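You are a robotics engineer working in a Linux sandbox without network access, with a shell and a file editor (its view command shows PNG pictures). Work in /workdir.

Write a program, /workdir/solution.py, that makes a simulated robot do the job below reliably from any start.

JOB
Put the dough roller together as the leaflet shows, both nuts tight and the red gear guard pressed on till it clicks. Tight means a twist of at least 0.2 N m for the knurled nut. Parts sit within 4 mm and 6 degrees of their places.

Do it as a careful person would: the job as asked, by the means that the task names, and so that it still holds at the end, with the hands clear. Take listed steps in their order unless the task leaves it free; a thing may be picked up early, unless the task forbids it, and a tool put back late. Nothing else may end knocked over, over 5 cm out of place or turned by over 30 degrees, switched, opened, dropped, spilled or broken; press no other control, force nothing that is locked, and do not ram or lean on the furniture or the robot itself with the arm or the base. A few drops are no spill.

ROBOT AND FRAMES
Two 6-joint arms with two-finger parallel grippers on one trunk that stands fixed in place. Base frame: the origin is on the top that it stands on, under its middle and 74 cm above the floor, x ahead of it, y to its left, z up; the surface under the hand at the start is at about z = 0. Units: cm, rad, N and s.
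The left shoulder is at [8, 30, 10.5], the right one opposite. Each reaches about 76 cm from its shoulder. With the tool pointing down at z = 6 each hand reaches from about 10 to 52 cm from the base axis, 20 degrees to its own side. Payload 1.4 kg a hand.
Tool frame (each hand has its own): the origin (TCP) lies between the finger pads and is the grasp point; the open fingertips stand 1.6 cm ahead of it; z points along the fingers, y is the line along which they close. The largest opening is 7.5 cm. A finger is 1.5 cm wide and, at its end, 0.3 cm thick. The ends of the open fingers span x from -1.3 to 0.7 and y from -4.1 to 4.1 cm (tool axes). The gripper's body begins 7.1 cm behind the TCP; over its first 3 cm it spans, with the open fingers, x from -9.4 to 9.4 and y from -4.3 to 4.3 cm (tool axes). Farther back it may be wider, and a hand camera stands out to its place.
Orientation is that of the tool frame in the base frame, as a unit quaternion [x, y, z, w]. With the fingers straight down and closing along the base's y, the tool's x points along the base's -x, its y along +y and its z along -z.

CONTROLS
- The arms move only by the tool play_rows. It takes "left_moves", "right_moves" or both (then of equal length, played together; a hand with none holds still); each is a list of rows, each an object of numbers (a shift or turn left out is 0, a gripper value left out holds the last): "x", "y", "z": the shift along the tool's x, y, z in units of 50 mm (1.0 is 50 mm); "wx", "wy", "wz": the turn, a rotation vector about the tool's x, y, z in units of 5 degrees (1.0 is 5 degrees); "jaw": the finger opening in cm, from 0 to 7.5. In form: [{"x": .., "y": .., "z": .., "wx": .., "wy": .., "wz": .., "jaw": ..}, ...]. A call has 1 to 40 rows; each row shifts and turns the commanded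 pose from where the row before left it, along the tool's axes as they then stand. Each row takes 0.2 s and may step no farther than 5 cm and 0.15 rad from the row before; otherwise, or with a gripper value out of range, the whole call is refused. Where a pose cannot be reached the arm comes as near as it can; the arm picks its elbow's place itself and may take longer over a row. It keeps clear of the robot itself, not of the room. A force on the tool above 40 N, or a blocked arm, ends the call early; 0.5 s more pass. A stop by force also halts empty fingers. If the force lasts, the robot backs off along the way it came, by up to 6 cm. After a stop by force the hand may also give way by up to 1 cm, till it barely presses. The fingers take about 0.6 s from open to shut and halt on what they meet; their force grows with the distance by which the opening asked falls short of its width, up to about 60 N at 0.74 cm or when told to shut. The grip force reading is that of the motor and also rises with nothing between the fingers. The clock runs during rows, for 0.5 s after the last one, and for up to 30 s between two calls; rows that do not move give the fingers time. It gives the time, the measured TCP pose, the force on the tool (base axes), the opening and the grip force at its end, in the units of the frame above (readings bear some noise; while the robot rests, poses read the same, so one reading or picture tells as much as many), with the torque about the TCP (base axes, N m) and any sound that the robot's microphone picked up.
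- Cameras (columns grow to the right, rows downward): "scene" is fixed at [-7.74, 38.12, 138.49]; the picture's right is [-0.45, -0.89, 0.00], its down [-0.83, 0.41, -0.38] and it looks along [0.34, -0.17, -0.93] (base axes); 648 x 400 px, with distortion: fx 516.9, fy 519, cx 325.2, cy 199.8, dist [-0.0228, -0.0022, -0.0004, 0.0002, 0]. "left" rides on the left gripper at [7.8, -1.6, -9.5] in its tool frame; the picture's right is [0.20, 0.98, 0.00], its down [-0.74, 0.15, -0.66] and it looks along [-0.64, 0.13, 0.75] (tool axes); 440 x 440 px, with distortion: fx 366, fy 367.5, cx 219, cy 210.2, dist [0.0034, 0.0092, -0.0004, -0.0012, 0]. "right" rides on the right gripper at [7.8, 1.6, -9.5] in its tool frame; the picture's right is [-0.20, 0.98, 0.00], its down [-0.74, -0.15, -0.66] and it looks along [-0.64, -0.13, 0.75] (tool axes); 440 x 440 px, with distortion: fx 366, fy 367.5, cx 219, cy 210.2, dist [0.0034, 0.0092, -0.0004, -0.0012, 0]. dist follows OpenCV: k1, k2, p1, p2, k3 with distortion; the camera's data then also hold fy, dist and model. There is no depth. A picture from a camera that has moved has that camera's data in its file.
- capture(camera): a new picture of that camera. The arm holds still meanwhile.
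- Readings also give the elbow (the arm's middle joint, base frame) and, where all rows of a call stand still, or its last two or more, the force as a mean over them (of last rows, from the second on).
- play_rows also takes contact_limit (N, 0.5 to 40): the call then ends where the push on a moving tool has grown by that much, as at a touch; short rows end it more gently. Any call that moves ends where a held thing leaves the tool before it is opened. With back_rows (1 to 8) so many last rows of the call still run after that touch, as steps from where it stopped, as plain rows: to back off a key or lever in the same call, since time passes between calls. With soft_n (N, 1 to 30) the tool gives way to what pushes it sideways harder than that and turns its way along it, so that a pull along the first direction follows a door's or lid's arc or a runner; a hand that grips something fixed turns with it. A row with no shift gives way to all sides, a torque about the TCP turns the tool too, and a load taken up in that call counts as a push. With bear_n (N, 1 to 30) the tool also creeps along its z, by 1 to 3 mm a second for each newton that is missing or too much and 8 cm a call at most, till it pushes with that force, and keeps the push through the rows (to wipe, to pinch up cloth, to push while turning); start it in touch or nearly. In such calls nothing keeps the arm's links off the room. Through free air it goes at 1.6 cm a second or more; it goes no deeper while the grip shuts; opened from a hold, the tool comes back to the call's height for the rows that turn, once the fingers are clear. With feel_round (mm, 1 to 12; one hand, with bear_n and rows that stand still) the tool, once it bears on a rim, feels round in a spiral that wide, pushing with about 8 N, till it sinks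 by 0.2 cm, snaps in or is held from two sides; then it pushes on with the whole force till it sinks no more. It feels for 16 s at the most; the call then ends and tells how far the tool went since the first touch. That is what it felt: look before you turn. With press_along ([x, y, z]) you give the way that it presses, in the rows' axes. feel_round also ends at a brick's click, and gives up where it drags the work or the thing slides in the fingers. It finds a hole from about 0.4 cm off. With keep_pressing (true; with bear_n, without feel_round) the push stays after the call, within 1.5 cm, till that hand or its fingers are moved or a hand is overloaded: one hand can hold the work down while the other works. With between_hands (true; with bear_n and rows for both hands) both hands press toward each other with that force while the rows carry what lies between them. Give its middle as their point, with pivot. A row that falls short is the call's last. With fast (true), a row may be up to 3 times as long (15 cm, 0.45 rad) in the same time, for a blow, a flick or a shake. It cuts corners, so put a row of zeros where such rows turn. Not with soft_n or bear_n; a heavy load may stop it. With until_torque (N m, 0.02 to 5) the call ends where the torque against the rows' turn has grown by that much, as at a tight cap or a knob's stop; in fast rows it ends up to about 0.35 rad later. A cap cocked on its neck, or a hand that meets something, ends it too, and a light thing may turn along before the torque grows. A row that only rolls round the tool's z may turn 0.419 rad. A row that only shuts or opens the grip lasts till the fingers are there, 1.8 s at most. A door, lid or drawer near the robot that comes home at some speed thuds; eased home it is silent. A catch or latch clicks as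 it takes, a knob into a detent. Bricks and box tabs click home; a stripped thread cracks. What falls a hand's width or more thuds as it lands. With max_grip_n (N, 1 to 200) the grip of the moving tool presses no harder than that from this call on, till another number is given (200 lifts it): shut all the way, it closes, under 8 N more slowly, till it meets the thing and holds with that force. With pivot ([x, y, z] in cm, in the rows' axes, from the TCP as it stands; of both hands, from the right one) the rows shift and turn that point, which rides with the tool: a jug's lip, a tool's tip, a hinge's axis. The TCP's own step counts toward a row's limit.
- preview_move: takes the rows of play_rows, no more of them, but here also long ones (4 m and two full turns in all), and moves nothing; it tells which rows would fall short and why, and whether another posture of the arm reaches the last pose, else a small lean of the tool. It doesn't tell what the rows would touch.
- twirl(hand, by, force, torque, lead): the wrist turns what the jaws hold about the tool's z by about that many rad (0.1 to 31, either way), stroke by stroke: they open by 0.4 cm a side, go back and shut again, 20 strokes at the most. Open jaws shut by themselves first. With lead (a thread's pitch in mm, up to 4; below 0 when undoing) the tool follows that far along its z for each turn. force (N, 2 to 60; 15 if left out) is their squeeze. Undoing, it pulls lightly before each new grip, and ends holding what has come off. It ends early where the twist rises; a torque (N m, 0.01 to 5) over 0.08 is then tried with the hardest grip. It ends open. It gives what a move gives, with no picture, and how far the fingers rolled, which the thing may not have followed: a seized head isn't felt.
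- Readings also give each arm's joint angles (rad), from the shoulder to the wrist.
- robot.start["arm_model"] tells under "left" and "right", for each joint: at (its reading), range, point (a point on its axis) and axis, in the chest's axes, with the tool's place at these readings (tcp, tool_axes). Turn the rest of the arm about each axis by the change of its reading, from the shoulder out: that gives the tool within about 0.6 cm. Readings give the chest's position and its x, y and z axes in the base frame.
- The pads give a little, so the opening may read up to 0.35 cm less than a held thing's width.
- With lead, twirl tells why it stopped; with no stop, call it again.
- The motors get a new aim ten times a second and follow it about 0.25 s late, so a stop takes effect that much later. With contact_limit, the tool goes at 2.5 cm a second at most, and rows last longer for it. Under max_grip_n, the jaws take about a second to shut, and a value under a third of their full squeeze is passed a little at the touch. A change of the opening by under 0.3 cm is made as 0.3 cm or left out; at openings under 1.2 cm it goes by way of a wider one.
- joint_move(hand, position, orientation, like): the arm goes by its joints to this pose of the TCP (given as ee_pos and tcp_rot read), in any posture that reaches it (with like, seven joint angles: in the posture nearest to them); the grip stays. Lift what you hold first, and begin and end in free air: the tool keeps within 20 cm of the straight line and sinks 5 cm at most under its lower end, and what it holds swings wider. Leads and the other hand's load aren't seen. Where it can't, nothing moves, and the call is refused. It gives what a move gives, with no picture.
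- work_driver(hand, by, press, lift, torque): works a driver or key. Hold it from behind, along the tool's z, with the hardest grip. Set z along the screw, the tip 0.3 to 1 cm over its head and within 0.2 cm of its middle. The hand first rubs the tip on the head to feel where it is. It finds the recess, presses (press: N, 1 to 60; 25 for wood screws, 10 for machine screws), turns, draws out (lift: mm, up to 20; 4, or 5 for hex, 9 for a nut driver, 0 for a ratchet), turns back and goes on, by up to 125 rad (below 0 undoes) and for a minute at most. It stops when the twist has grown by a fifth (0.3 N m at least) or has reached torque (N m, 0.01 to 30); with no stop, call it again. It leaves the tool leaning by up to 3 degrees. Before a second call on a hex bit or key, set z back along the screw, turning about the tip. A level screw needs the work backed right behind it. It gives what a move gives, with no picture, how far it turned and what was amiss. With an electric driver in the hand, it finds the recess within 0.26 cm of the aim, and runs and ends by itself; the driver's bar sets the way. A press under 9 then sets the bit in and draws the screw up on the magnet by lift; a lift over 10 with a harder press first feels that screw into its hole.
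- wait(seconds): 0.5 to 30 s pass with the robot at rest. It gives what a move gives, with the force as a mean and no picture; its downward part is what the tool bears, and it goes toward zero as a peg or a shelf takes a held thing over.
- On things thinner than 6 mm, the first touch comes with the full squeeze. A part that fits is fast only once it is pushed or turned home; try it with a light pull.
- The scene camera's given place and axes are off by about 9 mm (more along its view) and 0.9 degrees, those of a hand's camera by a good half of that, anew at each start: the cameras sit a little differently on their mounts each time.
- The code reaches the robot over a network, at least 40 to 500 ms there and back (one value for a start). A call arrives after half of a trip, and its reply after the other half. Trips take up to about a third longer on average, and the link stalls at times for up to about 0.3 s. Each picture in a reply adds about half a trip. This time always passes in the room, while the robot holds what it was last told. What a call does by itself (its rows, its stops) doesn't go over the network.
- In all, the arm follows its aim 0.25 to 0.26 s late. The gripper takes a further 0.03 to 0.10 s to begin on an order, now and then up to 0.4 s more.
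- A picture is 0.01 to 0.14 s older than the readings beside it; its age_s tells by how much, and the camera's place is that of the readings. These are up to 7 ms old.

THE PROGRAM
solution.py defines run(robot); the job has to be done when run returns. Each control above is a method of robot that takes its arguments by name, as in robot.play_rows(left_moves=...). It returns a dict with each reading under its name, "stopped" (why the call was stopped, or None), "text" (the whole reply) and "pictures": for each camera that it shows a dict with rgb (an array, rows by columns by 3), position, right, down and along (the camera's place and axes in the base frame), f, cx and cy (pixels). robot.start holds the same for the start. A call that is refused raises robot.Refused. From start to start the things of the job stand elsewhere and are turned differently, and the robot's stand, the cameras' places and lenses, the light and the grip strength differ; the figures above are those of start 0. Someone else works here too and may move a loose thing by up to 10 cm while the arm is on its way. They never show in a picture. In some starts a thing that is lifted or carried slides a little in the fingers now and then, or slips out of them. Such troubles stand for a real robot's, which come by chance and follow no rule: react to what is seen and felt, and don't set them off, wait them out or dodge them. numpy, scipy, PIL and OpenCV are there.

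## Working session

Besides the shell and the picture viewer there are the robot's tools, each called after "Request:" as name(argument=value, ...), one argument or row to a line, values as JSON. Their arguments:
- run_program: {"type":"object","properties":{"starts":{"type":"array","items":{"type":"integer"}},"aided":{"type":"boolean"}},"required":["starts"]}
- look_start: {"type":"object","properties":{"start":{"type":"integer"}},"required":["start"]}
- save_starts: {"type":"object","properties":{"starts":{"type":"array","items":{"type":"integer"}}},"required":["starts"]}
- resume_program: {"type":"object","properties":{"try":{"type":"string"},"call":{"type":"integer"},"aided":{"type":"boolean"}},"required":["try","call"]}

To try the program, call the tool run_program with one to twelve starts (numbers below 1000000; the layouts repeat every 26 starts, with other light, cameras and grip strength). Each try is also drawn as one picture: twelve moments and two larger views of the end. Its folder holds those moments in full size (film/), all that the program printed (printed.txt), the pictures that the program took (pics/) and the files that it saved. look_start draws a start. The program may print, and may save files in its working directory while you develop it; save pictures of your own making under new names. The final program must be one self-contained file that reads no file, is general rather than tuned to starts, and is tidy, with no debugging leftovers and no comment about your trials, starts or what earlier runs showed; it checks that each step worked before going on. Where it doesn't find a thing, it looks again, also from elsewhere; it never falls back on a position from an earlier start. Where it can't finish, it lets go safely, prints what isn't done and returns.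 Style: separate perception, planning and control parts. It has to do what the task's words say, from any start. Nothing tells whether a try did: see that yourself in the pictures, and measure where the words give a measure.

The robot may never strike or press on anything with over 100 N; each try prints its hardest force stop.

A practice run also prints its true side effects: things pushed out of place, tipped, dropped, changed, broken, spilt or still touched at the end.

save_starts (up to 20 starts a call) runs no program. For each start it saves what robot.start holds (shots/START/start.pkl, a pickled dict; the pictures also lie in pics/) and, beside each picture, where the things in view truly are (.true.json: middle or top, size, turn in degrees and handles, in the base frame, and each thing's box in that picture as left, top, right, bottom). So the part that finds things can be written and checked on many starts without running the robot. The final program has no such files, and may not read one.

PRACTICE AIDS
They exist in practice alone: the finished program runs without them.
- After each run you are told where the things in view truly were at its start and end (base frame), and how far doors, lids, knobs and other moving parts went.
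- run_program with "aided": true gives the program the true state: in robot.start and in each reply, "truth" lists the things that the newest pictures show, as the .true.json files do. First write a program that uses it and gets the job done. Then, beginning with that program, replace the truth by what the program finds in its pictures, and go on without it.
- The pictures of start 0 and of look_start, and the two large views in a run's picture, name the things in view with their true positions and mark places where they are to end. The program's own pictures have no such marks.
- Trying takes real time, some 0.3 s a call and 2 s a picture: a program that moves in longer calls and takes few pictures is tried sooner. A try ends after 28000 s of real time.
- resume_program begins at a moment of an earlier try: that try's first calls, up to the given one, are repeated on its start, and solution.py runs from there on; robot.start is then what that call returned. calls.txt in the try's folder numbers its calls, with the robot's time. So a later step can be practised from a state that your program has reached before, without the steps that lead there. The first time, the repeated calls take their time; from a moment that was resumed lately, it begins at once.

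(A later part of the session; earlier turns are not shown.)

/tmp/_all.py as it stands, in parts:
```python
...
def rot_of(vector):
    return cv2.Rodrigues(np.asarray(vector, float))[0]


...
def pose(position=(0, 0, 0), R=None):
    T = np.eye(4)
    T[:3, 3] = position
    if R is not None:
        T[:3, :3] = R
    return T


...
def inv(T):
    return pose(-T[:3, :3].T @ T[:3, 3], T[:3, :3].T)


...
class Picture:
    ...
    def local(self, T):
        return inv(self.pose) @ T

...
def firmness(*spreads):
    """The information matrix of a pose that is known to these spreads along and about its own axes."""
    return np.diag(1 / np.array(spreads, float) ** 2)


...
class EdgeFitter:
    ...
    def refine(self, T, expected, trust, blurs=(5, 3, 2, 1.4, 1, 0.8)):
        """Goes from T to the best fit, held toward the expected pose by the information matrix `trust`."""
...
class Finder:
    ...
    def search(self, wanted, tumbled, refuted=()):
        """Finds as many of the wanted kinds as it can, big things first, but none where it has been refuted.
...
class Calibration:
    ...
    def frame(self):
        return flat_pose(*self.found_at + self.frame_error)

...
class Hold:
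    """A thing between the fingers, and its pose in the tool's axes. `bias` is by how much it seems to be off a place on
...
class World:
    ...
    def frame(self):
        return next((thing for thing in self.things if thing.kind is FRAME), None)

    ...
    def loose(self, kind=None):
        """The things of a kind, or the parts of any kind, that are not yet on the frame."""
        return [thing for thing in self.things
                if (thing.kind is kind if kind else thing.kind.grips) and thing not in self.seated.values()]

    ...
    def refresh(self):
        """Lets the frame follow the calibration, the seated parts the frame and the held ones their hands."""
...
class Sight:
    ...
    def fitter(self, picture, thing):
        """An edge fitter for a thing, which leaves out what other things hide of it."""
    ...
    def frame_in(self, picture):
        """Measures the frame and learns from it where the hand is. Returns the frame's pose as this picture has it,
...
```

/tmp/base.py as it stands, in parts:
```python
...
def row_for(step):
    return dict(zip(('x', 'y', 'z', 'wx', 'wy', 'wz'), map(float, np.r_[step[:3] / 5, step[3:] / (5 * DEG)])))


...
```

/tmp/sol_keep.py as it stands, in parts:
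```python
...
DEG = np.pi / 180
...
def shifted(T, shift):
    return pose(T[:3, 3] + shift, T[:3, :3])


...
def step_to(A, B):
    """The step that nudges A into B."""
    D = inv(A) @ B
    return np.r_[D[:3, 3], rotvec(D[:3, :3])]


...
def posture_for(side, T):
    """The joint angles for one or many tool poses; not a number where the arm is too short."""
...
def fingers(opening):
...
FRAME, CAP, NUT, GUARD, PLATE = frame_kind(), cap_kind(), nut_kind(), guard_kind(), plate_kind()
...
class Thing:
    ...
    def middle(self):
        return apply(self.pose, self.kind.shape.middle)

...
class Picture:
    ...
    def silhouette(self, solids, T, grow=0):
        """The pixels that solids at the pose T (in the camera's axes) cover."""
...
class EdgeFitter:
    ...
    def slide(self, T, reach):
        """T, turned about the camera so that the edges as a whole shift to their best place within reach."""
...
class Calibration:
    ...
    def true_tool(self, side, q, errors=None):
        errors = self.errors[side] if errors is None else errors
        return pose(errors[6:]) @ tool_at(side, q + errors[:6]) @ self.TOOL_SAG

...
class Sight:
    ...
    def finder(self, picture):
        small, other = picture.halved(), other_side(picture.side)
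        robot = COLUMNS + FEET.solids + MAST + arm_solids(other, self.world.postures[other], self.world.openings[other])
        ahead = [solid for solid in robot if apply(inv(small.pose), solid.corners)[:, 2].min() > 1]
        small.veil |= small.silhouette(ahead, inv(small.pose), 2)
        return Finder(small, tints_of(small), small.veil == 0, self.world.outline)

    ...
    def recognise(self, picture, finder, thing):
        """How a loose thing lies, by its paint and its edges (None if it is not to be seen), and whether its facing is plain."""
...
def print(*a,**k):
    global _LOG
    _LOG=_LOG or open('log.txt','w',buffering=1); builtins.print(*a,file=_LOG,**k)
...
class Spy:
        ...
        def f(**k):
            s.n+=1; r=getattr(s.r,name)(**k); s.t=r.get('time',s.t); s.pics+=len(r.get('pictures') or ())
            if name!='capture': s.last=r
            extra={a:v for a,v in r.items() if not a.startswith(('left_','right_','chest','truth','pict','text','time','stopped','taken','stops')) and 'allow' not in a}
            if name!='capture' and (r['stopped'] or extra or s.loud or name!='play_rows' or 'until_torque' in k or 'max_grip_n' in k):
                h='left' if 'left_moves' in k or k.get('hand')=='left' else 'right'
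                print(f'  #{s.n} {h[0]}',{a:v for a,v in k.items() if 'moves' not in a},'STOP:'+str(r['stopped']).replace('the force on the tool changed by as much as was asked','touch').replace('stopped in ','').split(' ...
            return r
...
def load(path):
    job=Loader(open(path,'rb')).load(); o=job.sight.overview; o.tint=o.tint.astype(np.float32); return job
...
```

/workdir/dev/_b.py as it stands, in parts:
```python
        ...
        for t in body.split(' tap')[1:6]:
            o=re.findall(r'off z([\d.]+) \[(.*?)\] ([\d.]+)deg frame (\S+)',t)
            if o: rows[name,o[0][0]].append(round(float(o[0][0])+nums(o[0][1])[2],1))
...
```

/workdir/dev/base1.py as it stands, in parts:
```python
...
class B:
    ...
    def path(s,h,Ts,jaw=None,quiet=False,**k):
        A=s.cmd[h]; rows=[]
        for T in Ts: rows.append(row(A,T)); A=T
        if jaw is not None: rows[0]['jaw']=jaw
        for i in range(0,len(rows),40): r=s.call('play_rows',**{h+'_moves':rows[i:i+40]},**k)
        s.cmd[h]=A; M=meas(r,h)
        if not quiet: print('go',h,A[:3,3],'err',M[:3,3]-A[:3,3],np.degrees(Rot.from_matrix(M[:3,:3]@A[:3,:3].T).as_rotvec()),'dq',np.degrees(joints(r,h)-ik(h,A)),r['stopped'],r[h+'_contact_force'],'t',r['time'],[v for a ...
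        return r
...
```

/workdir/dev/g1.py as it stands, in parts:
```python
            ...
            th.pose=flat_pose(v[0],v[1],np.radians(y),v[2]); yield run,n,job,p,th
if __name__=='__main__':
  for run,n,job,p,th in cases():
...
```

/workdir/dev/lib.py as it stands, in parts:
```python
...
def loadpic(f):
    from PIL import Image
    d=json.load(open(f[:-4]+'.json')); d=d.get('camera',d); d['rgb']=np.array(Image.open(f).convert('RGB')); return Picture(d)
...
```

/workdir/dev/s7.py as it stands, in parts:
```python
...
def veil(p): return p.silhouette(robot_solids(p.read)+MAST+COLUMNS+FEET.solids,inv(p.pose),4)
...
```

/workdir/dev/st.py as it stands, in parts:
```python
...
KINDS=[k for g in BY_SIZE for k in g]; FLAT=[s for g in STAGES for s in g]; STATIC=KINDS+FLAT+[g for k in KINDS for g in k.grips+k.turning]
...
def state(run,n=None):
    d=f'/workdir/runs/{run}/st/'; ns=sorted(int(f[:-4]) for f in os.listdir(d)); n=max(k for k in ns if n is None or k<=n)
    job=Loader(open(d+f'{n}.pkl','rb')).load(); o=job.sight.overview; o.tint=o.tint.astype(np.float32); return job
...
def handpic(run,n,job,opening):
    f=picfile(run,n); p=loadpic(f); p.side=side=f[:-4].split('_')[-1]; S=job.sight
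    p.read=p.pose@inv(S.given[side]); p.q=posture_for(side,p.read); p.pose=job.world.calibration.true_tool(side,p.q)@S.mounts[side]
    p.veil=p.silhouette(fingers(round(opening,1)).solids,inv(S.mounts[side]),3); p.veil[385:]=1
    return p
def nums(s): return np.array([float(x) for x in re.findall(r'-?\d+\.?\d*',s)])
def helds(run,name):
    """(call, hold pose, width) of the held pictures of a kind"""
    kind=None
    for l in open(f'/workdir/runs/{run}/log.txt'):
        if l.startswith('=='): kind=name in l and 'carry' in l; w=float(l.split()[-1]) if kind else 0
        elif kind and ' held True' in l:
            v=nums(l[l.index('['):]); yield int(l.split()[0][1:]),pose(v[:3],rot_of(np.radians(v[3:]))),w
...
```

View /tmp/m.png

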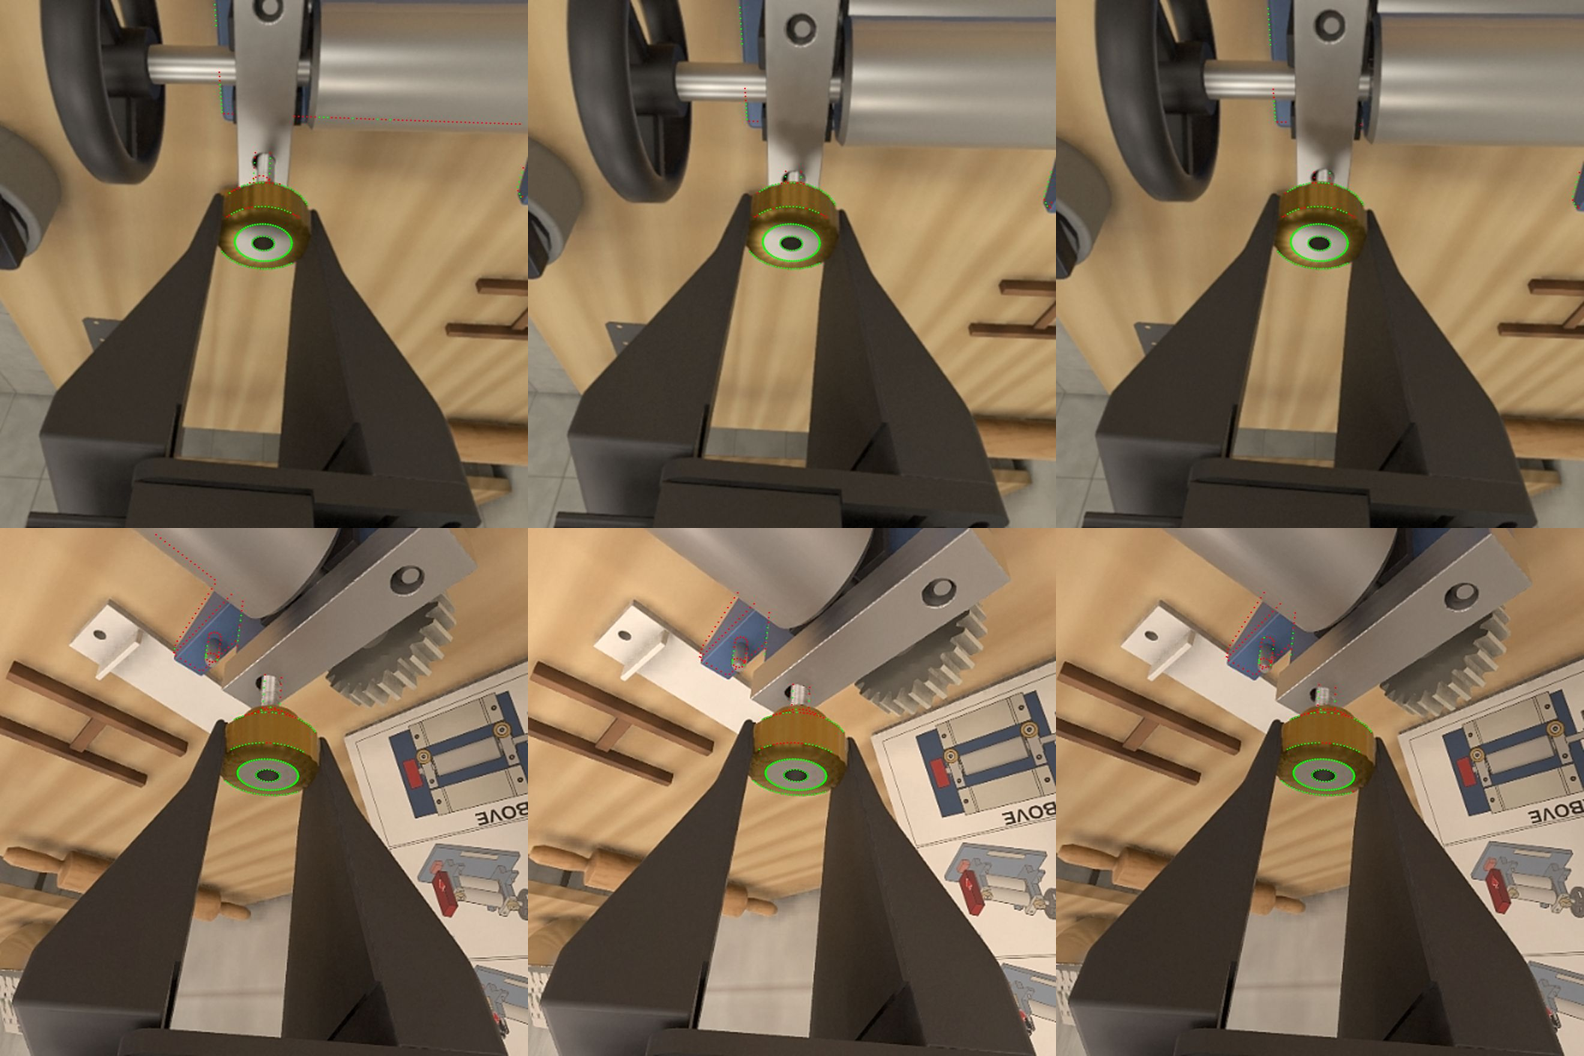

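```bash
cd /workdir; cd dev; cat > sparse.py <<'E'
from st import *
def carries(run):
    cur=None
    for l in open(f'/workdir/runs/{run}/log.txt'):
        if l.startswith('=='):
            if cur: yield cur
            cur=dict(n=int(l.split()[1][1:]),head=l,looks=[],bad=False) if 'carry' in l and 'final' in l else None
        elif cur:
            if ' held ' in l: v=nums(l[l.index('['):]); h=(int(l.split()[0][1:]),pose(v[:3],rot_of(np.radians(v[3:]))))
            elif l.startswith('     off z'): cur['looks'].append((*h,nums(l[l.index('['):l.index(']')]),int(re.search(r'/(\d+) F',l)[1]),float(re.search(r'off z([\d.]+)',l)[1])))
            elif 'Setback' in l: cur['bad']=True
    if cur: yield cur
if __name__=='__main__':
  for run in sorted(os.listdir('/workdir/runs')):
    if run[:3] not in ('028','032'): continue
    for c in carries(run):
        if not c['looks'] or not 25<c['looks'][-1][3]<=150: continue
        kind=next(k for k in KINDS if 'carry '+k.name in c['head']); w=float(c['head'].split()[-1]); job=state(run,c['n']); S,W=job.sight,job.world
        goal=nums(c['head'].split(' to ')[1].split(']')[0]); th=W.loose(kind)[0] if W.loose(kind) else None
        if th is None: continue
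        out=[]
        for n,hp,off,cnt,z in c['looks']:
            p=handpic(run,n,job,w); W.postures[p.side]=p.q; W.holds[p.side]=Hold(th,hp,w); th.exact=True; W.refresh()
            if cnt>150: S.frame_in(p); continue
            T=p.local(W.frame.pose); f=S.fitter(p,W.frame); r=[]
            for a,b in ((.4,.02),(.15,.005)):
                fit=f.refine(T,T,firmness(a,a,a,b,b,b)); r.append((off+(inv(p.pose@fit.pose)@th.pose-inv(W.frame.pose)@th.pose)[:3,3]).round(2)); 
            out=[off,*r,round(fit.support,2),cnt]
        print(run[:3],run[9:],c['n'],kind.name,'BAD' if c['bad'] else '',*out,flush=True)
E
timeout 550 python sparse.py
```

```text
028 10 219 cap  [-0.07  0.12  0.09] [0.03 0.03 0.11] [0.01 0.2  0.07] 0.68 129
028 10 253 cap  [ 0.24 -0.11  0.08] [-0.06 -0.05  0.22] [-0.04 -0.08  0.11] 0.58 39
028 12 226 cap  [-0.13  0.19 -0.24] [-0.01  0.36 -0.32] [-0.06  0.28 -0.21] 0.38 47
028 12 343 nut  [-0.16 -0.07 -0.04] [-0.11 -0.01  0.05] [-0.09 -0.    0.02] 0.68 129
028 12 612 plate  [-0.04  0.12  0.29] [-0.02  0.06  0.32] [-0.02  0.06  0.32] 0.84 40
028 14 231 cap  [ 0.07 -0.16  0.06] [ 0.02 -0.15 -0.1 ] [ 0.01 -0.13 -0.04] 0.48 94
028 14 254 nut  [-0.18 -0.14  0.26] [-0.41  0.17  0.23] [-0.02 -0.15  0.22] 0.54 100
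028 14 491 guard  [0.12 0.02 0.  ] [-0.04 -0.08 -0.04] [-0.05 -0.06 -0.08] 0.76 76
028 14 548 plate BAD [ 0.05 -0.01  1.77] [0.16 0.22 1.96] [0.04 0.04 1.8 ] 0.77 93
028 19 292 nut  [-0.26  0.19  0.07] [-0.21  0.17 -0.18] [-0.25  0.21  0.03] 0.53 52
028 20 232 cap  [0.16 0.09 0.1 ] [0.03 0.08 0.01] [ 0.05  0.12 -0.03] 0.67 74
028 20 517 guard BAD [ 0.29 -0.26  0.95] [ 0.24 -0.59  1.06] [ 0.37 -0.48  0.9 ] 0.4 38
028 20 565 guard  [ 0.13 -0.    0.  ] [0.12 0.03 0.14] [0.12 0.03 0.12] 0.65 86
028 20 603 plate  [0.01 0.01 0.39] [0.14 0.1  0.25] [ 0.09 -0.08  0.37] 0.43 62
028 7 228 cap  [ 0.06 -0.09  0.11] [-0.07 -0.22  0.32] [-0.05 -0.12  0.14] 0.66 118
028 7 249 cap  [ 0.1  -0.01  0.03] [ 0.11 -0.   -0.08] [ 0.11 -0.01 -0.07] 0.65 116
028 7 695 plate  [-0.16  0.12  0.4 ] [-0.06  0.08  0.47] [-0.19  0.21  0.41] 0.84 45
028 7 722 plate  [ 0.06 -0.06  0.29] [ 0.06 -0.09  0.25] [ 0.07 -0.09  0.23] 0.71 34
028 8 503 guard  [ 0.07  0.1  -0.21] [ 0.15  0.01 -0.05] [ 0.13  0.01 -0.05] 0.59 136
028 8 551 plate BAD [-0.05  0.05  0.7 ] [-0.07  0.22  0.5 ] [-0.04  0.24  0.52] 0.8 58
028 8 631 plate  [-0.06  0.06  0.39] [ 0.   -0.17  0.28] [-0.01 -0.1   0.27] 0.45 43
032 18 231 cap  [ 0.   -0.05 -0.02] [-0.04  0.09 -0.15] [-0.03  0.02 -0.01] 0.5 53
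032 18 252 cap  [0.05 0.14 0.02] [ 0.07  0.15 -0.15] [ 0.09  0.04 -0.07] 0.61 62
032 18 275 nut  [0.   0.12 0.04] [-0.04  0.06 -0.03] [0.01 0.02 0.04] 0.76 76
032 18 373 nut  [-0.36 -0.18  0.36] [ 0.06 -0.19  0.23] [-0.31 -0.31  0.31] 0.24 28
032 18 474 guard  [0.11 0.02 0.01] [0.06 0.04 0.16] [0.05 0.04 0.16] 0.63 141
032 18 510 plate  [-0.05 -0.14 -0.04] [-0.05 -0.05 -0.07] [-0.07 -0.09 -0.04] 0.39 32
032 26 200 cap  [-0.01 -0.38  0.12] [-0.05 -0.14 -0.09] [-0.04 -0.13 -0.1 ] 0.59 105
032 26 268 nut BAD [ 0.01 -0.03  0.89] [-0.13  0.13  0.69] [0.06 0.03 0.8 ] 0.57 50
032 26 513 guard  [0.05 0.07 0.04] [ 0.14 -0.04  0.01] [ 0.12 -0.01  0.03] 0.76 116
032 26 559 plate  [-0.03 -0.09  0.06] [-0.02  0.12  0.4 ] [ 0.05 -0.09  0.03] 0.56 92
032 26 639 plate BAD [-0.65 -0.03  0.06] [-0.18 -0.17  0.45] [-0.16 -0.    0.06] 0.47 66
032 26 733 plate BAD [-0.6   0.13  0.58] [-0.61  0.03  0.52] [-0.61  0.03  0.52] 0.25 57
032 26 856 plate BAD [-0.01 -0.01  1.17] [ 0.39 -0.33  1.13] [0.05 0.04 1.17] 0.18 31
032 29 231 cap  [-0.06  0.05 -0.09] [-0.06  0.04 -0.13] [-0.1   0.11 -0.06] 0.67 118Traceback (most recent call last):
  File "/workdir/dev/sparse.py", line 16, in <module>
    for c in carries(run):
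             ~~~~~~~^^^^^
  File "/workdir/dev/sparse.py", line 9, in carries
    if ' held ' in l: v=nums(l[l.index('['):]); h=(int(l.split()[0][1:]),pose(v[:3],rot_of(np.radians(v[3:]))))
                                                                                    ~~~~~~^^^^^^^^^^^^^^^^^^^
  File "/tmp/_all.py", line 41, in rot_of
    return cv2.Rodrigues(np.asarray(vector, float))[0]
           ~~~~~~~~~~~~~^^^^^^^^^^^^^^^^^^^^^^^^^^^
cv2.error: OpenCV(4.12.0) /io/opencv/modules/calib3d/src/calibration_base.cpp:131: error: (-2:Unspecified error) in function 'void cv::Rodrigues(cv::InputArray, cv::OutputArray, cv::OutputArray)'
> Input matrix must be 1x3 or 3x1 for a rotation vector, or 3x3 for a rotation matrix:
>     '((srcSz == Size(3, 1) || srcSz == Size(1, 3)) && srccn == 1) || (srcSz == Size(1, 1) && srccn == 3) || (srcSz == Size(3, 3) && srccn == 1)'
> where
>     'srcSz' is [1 x 7]
```

```bash
cd /workdir; python - <<'E'
s=open('/tmp/base.py').read()
s+='''

def run(robot):
    np.set_printoptions(precision=2, suppress=True, linewidth=200)
    def burst(tag,n,r):
        print('#',tag,r['time'],np.degrees(np.delete(r['left_joint angles'],2)).round(1),[k for k in r if 'reach' in k])
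        for k in range(n): print('pic',robot.capture(camera='left').get('time'))
    r=robot.start; burst('start',10,r)
    R=Rotation.from_quat(r['left_tcp_rot']).as_matrix(); d=R.T@np.array([-0.94,0.33,0]); a=R.T@np.array([0.33,0.94,0])
    def go(x,n): r=robot.play_rows(left_moves=[row_for(np.r_[d*x,0,0,0])]); burst(f'step {x}',n,r)
    def shake(n):
        P=[np.zeros(3)]+[0.55*f*(d*np.cos(14*f)+a*np.sin(14*f)) for f in np.linspace(0.9,0,10)]
        r=robot.play_rows(left_moves=[row_for(np.r_[q-p,0,0,0]) for p,q in zip(P,P[1:])]); burst('shake',n,r)
    go(0.6,10); go(0.6,8); shake(4); go(0.6,4); shake(3); go(-0.6,4); go(-0.4,6); shake(6); go(0.6,6)
'''
open('solution.py','w').write(s)
E
```

```text
(no output)
```

Request:
resume_program(
  try="032_start29",
  call=553,
)

```text
start 29: the program ran to its end; ended at 1214 s after 70 calls; force stops 0; side effects: none; picture: runs/034_start29/film.png
truly, at the start (base frame, cm): roller frame middle [29.1, 38.1, 6.9], turned -89.0 degrees; short bearing middle [10.3, 45.5, 1.2], turned -170.0 degrees; tall bearing middle [5.6, 15.6, 2.1], turned -82.0 degrees; bearing cap middle [26.9, 1.5, 0.6], turned 131.0 degrees; short bearing middle [11.3, 21.7, 1.2], turned -155.0 degrees; tall bearing middle [11.0, -2.8, 2.1], turned 135.0 degrees; bearing cap middle [35.3, -9.5, 0.6], turned 52.0 degrees; plain roll middle [34.9, 63.7, 4.6], turned -82.0 degrees; handwheel roll middle [43.5, 67.1, 4.6], turned -82.0 degrees; feed plate middle [50.2, 9.4, 2.0], turned 31.0 degrees; feed plate middle [48.0, 29.5, 0.9], turned 64.0 degrees; knurled nut middle [22.0, 69.6, 0.9], turned -155.0 degrees; knurled nut middle [12.0, 55.5, 0.9], turned -93.0 degrees; gear guard middle [27.4, 68.1, 6.0],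 turned -171.0 degrees; rolling pin middle [61.6, -23.0, 2.8], turned 0.0 degrees; plate rest middle [44.8, 7.1, 0.6], turned -82.0 degrees
truly, at the end (base frame, cm): roller frame middle [29.1, 38.1, 6.9], turned -89.0 degrees; bearing cap middle [29.2, 32.2, 11.8], turned 92.0 degrees; tall bearing middle [29.3, 32.1, 9.0], turned -89.0 degrees; bearing cap middle [28.9, 46.4, 11.8], turned 91.0 degrees; plain roll middle [29.1, 38.4, 6.1], turned -89.0 degrees; handwheel roll middle [29.2, 40.6, 10.3], turned -89.0 degrees; feed plate middle [50.2, 9.4, 2.0], turned 31.0 degrees; feed plate middle [35.8, 39.5, 8.3], turned 91.0 degrees; knurled nut middle [26.8, 32.2, 13.2], turned -116.0 degrees; knurled nut middle [26.4, 46.4, 13.2], turned -98.0 degrees; gear guard middle [29.3, 29.2, 7.4], turned -89.0 degrees; plate rest middle [44.8, 7.1, 0.6], turned -82.0 degrees; leaflet middle [69.5, 40.7, 13.3], turned -80.0 degrees; rolling pin middle [61.6, -23.0, 2.8], turned 0.0 degrees
# start 1192.6 [ 16.2  66.4  16.3  87.2  72.7 -41.2] []
pic None
pic None
pic None
pic None
pic None
pic None
pic None
pic None
pic None
pic None
# step 0.6 1194.9 [ 16.1  58.8  30.4  78.7  72.7 -41.3] []
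pic None
pic None
pic None
pic None
pic None
pic None
pic None
pic None
pic None
pic None
# step 0.6 1197.1 [ 16.1  55.6  37.9  75.1  72.7 -41.4] []
pic None
pic None
pic None
pic None
pic None
pic None
pic None
pic None
# shake 1201.0 [ 16.1  56.   36.9  76.1  72.7 -41.5] []
pic None
pic None
pic None
pic None
# step 0.6 1202.4 [ 16.   53.3  42.9  73.4  72.7 -41.6] []
pic None
pic None
pic None
pic None
# shake 1205.5 [ 16.   52.9  42.1  73.6  72.7 -41.6] []
pic None
pic None
pic None
# step -0.6 1206.8 [ 16.   55.8  36.1  76.4  72.7 -41.6] []
pic None
pic None
pic None
pic None
# step -0.4 1208.1 [ 16.   57.8  32.3  78.2  72.7 -41.6] []
pic None
pic None
pic None
pic None
pic None
pic None
# shake 1211.6 [ 16.   58.1  31.6  78.3  72.6 -41.6] []
pic None
pic None
pic None
pic None
pic None
pic None
# step 0.6 1213.3 [ 16.   54.9  39.9  74.7  72.6 -41.6] []
pic None
pic None
pic None
pic None
pic None
pic None
```

```bash
cd /workdir/dev; cp /tmp/sol_keep.py ../solution.py; cat > _t.py <<'E'
from st import *
import json
run='032_start29'; job=state(run,552); c=job.world.calibration; S=job.sight
th=min(job.world.loose(PLATE),key=lambda t:t.middle[1]); p=handpic(run,552,job,7.5); T0=S.recognise(p,S.finder(p),th)[0]; th.pose=T0
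fs=iter(sorted(glob.glob('/workdir/runs/034_start29/pics/*left.png'),key=lambda f:int(os.path.basename(f).split('_')[0]))[-61:])
for l in open('/workdir/runs/034_start29/printed.txt'):
    if not l.startswith('pic'): print(l.strip()); continue
    f=next(fs)
    p=loadpic(f); p.side='left'; p.read=p.pose@inv(S.given['left']); p.q=posture_for('left',p.read)
    if not np.isfinite(p.q).all(): p.q=posture_for('left',shifted(p.read,[-.1,.03,0]))
    p.pose=c.true_tool('left',p.q)@S.mounts['left']; p.veil=p.silhouette(fingers(2.2).solids,inv(S.mounts['left']),3); p.veil[385:]=1
    ft=S.fitter(p,th); best=None
    for d in (0,2,4,6,-2,-4,-6):
        q=p.q.copy(); q[2]-=d*DEG; T=inv(c.true_tool('left',q)@S.mounts['left'])@T0
        fit=ft.refine(ft.slide(T,30),T,firmness(2,2,2,.2,.2,.2),(8,6,4,3,2,1.4,1,.8))
        if best is None or fit.support>best.support: best=fit
        if best.support>0.66: break
    true=T0@inv(best.pose)@inv(S.mounts['left']); e=step_to(c.true_tool('left',p.q),true)
    print('  ',l[4:].strip(),json.load(open(f[:-4]+'.json'))['age_s'],round(best.support,2),'el',np.degrees(p.q[2]).round(1),'z',p.read[2,3].round(2),'err',e[:3].round(1))
E
python _t.py
```

```text
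# start 1192.6 [ 16.2  66.4  16.3  87.2  72.7 -41.2] []
   None 0.014 0.76 el 19.0 z 6.21 err [-2.3  0.9 -2. ]
   None 0.04 0.76 el 19.6 z 6.35 err [-2.1  0.8 -1.7]
   None 0.036 0.75 el 19.4 z 6.29 err [-1.8  0.6 -1.4]
   None 0.016 0.74 el 19.4 z 6.31 err [-1.4  0.4 -0.8]
   None 0.022 0.74 el 19.5 z 6.31 err [-1.1  0.3 -0.5]
   None 0.028 0.74 el 19.3 z 6.32 err [-0.8  0.2 -0.1]
   None 0.035 0.73 el 19.3 z 6.3 err [-0.5  0.   0.2]
   None 0.041 0.72 el 19.5 z 6.27 err [-0.2 -0.1  0.4]
   None 0.024 0.72 el 18.0 z 6.12 err [-0.1 -0.2  0.5]
   None 0.027 0.73 el 18.1 z 6.12 err [-0.1 -0.2  0.5]
# step 0.6 1194.9 [ 16.1  58.8  30.4  78.7  72.7 -41.3] []
   None 0.04 0.69 el 31.8 z 6.49 err [ 1.1 -1.   1.2]
   None 0.037 0.7 el 32.1 z 6.89 err [ 1.4 -1.   1.4]
   None 0.043 0.71 el 31.8 z 6.78 err [ 1.3 -1.   1.3]
   None 0.016 0.71 el 31.9 z 6.48 err [ 1.  -0.8  1.1]
   None 0.032 0.71 el 31.8 z 6.51 err [ 0.6 -0.6  1. ]
   None 0.025 0.74 el 31.8 z 6.55 err [ 0.2 -0.4  0.6]
   None 0.031 0.73 el 31.7 z 6.7 err [ 0.1 -0.4  0.5]
   None 0.038 0.72 el 31.7 z 6.7 err [ 0.1 -0.4  0.5]
   None 0.03 0.73 el 31.7 z 6.7 err [ 0.1 -0.4  0.5]
   None 0.037 0.72 el 31.7 z 6.7 err [ 0.1 -0.4  0.5]
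# step 0.6 1197.1 [ 16.1  55.6  37.9  75.1  72.7 -41.4] []
   None 0.021 0.7 el 38.9 z 5.39 err [ 0.3 -0.4  0.8]
   None 0.013 0.7 el 38.8 z 5.45 err [-0.  -0.3  0.6]
   None 0.02 0.7 el 38.6 z 5.57 err [-0.  -0.3  0.6]
   None 0.026 0.71 el 38.6 z 5.57 err [-0.  -0.2  0.6]
   None 0.022 0.71 el 38.6 z 5.57 err [-0.  -0.3  0.6]
   None 0.029 0.71 el 38.5 z 5.57 err [-0.  -0.3  0.6]
   None 0.021 0.71 el 38.5 z 5.57 err [-0.  -0.3  0.5]
   None 0.038 0.71 el 38.6 z 5.57 err [-0.  -0.3  0.6]
# shake 1201.0 [ 16.1  56.   36.9  76.1  72.7 -41.5] []
   None 0.023 0.72 el 37.1 z 5.83 err [-0.  -0.2  0.5]
   None 0.029 0.72 el 37.1 z 5.85 err [-0.  -0.2  0.5]
   None 0.045 0.72 el 37.1 z 5.87 err [ 0.  -0.2  0.5]
   None 0.042 0.71 el 37.1 z 5.87 err [ 0.  -0.2  0.5]
# step 0.6 1202.4 [ 16.   53.3  42.9  73.4  72.7 -41.6] []
   None 0.035 0.68 el 43.5 z 5.3 err [ 0.  -0.2  0.3]
   None 0.018 0.68 el 43.5 z 5.3 err [ 0.  -0.2  0.4]
   None 0.025 0.68 el 43.5 z 5.3 err [ 0.  -0.2  0.4]
   None 0.017 0.68 el 43.4 z 5.3 err [ 0.  -0.2  0.3]
# shake 1205.5 [ 16.   52.9  42.1  73.6  72.7 -41.6] []
   None 0.016 0.7 el 42.6 z 5.93 err [-0.  -0.2  0.4]
   None 0.022 0.7 el 42.6 z 5.93 err [-0.  -0.2  0.4]
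   None 0.019 0.7 el 42.6 z 5.93 err [-0.  -0.2  0.4]
# step -0.6 1206.8 [ 16.   55.8  36.1  76.4  72.7 -41.6] []
   None 0.023 0.73 el 36.6 z 6.3 err [-0.  -0.2  0.5]
   None 0.039 0.73 el 36.6 z 6.3 err [-0.  -0.2  0.5]
   None 0.045 0.73 el 36.6 z 6.3 err [-0.  -0.2  0.5]
   None 0.028 0.73 el 36.6 z 6.3 err [-0.  -0.2  0.5]
# step -0.4 1208.1 [ 16.   57.8  32.3  78.2  72.7 -41.6] []
   None 0.032 0.72 el 32.8 z 6.3 err [ 0.1 -0.2  0.5]
   None 0.025 0.72 el 32.8 z 6.31 err [ 0.1 -0.2  0.5]
   None 0.018 0.73 el 32.8 z 6.31 err [ 0.1 -0.2  0.5]
   None 0.014 0.72 el 32.8 z 6.31 err [ 0.1 -0.2  0.5]
   None 0.02 0.72 el 32.8 z 6.3 err [ 0.1 -0.2  0.5]
   None 0.027 0.73 el 32.8 z 6.3 err [ 0.1 -0.2  0.5]
# shake 1211.6 [ 16.   58.1  31.6  78.3  72.6 -41.6] []
   None 0.035 0.72 el 32.2 z 6.31 err [ 0.1 -0.2  0.5]
   None 0.041 0.72 el 32.1 z 6.31 err [ 0.1 -0.2  0.5]
   None 0.014 0.73 el 32.1 z 6.31 err [ 0.1 -0.2  0.5]
   None 0.021 0.72 el 32.1 z 6.31 err [ 0.1 -0.2  0.5]
   None 0.027 0.72 el 32.1 z 6.31 err [ 0.1 -0.2  0.5]
   None 0.043 0.73 el 32.1 z 6.3 err [ 0.1 -0.2  0.5]
# step 0.6 1213.3 [ 16.   54.9  39.9  74.7  72.6 -41.6] []
   None 0.037 0.68 el 40.8 z 5.11 err [ 0.1 -0.3  0.4]
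   None 0.043 0.67 el 40.4 z 5.21 err [ 0.  -0.2  0.6]
   None 0.016 0.69 el 40.3 z 5.22 err [ 0.  -0.2  0.4]
   None 0.023 0.68 el 40.3 z 5.23 err [-0.  -0.2  0.5]
   None 0.029 0.69 el 40.3 z 5.23 err [ 0.  -0.2  0.5]
   None 0.022 0.67 el 40.3 z 5.23 err [-0.  -0.2  0.6]
```

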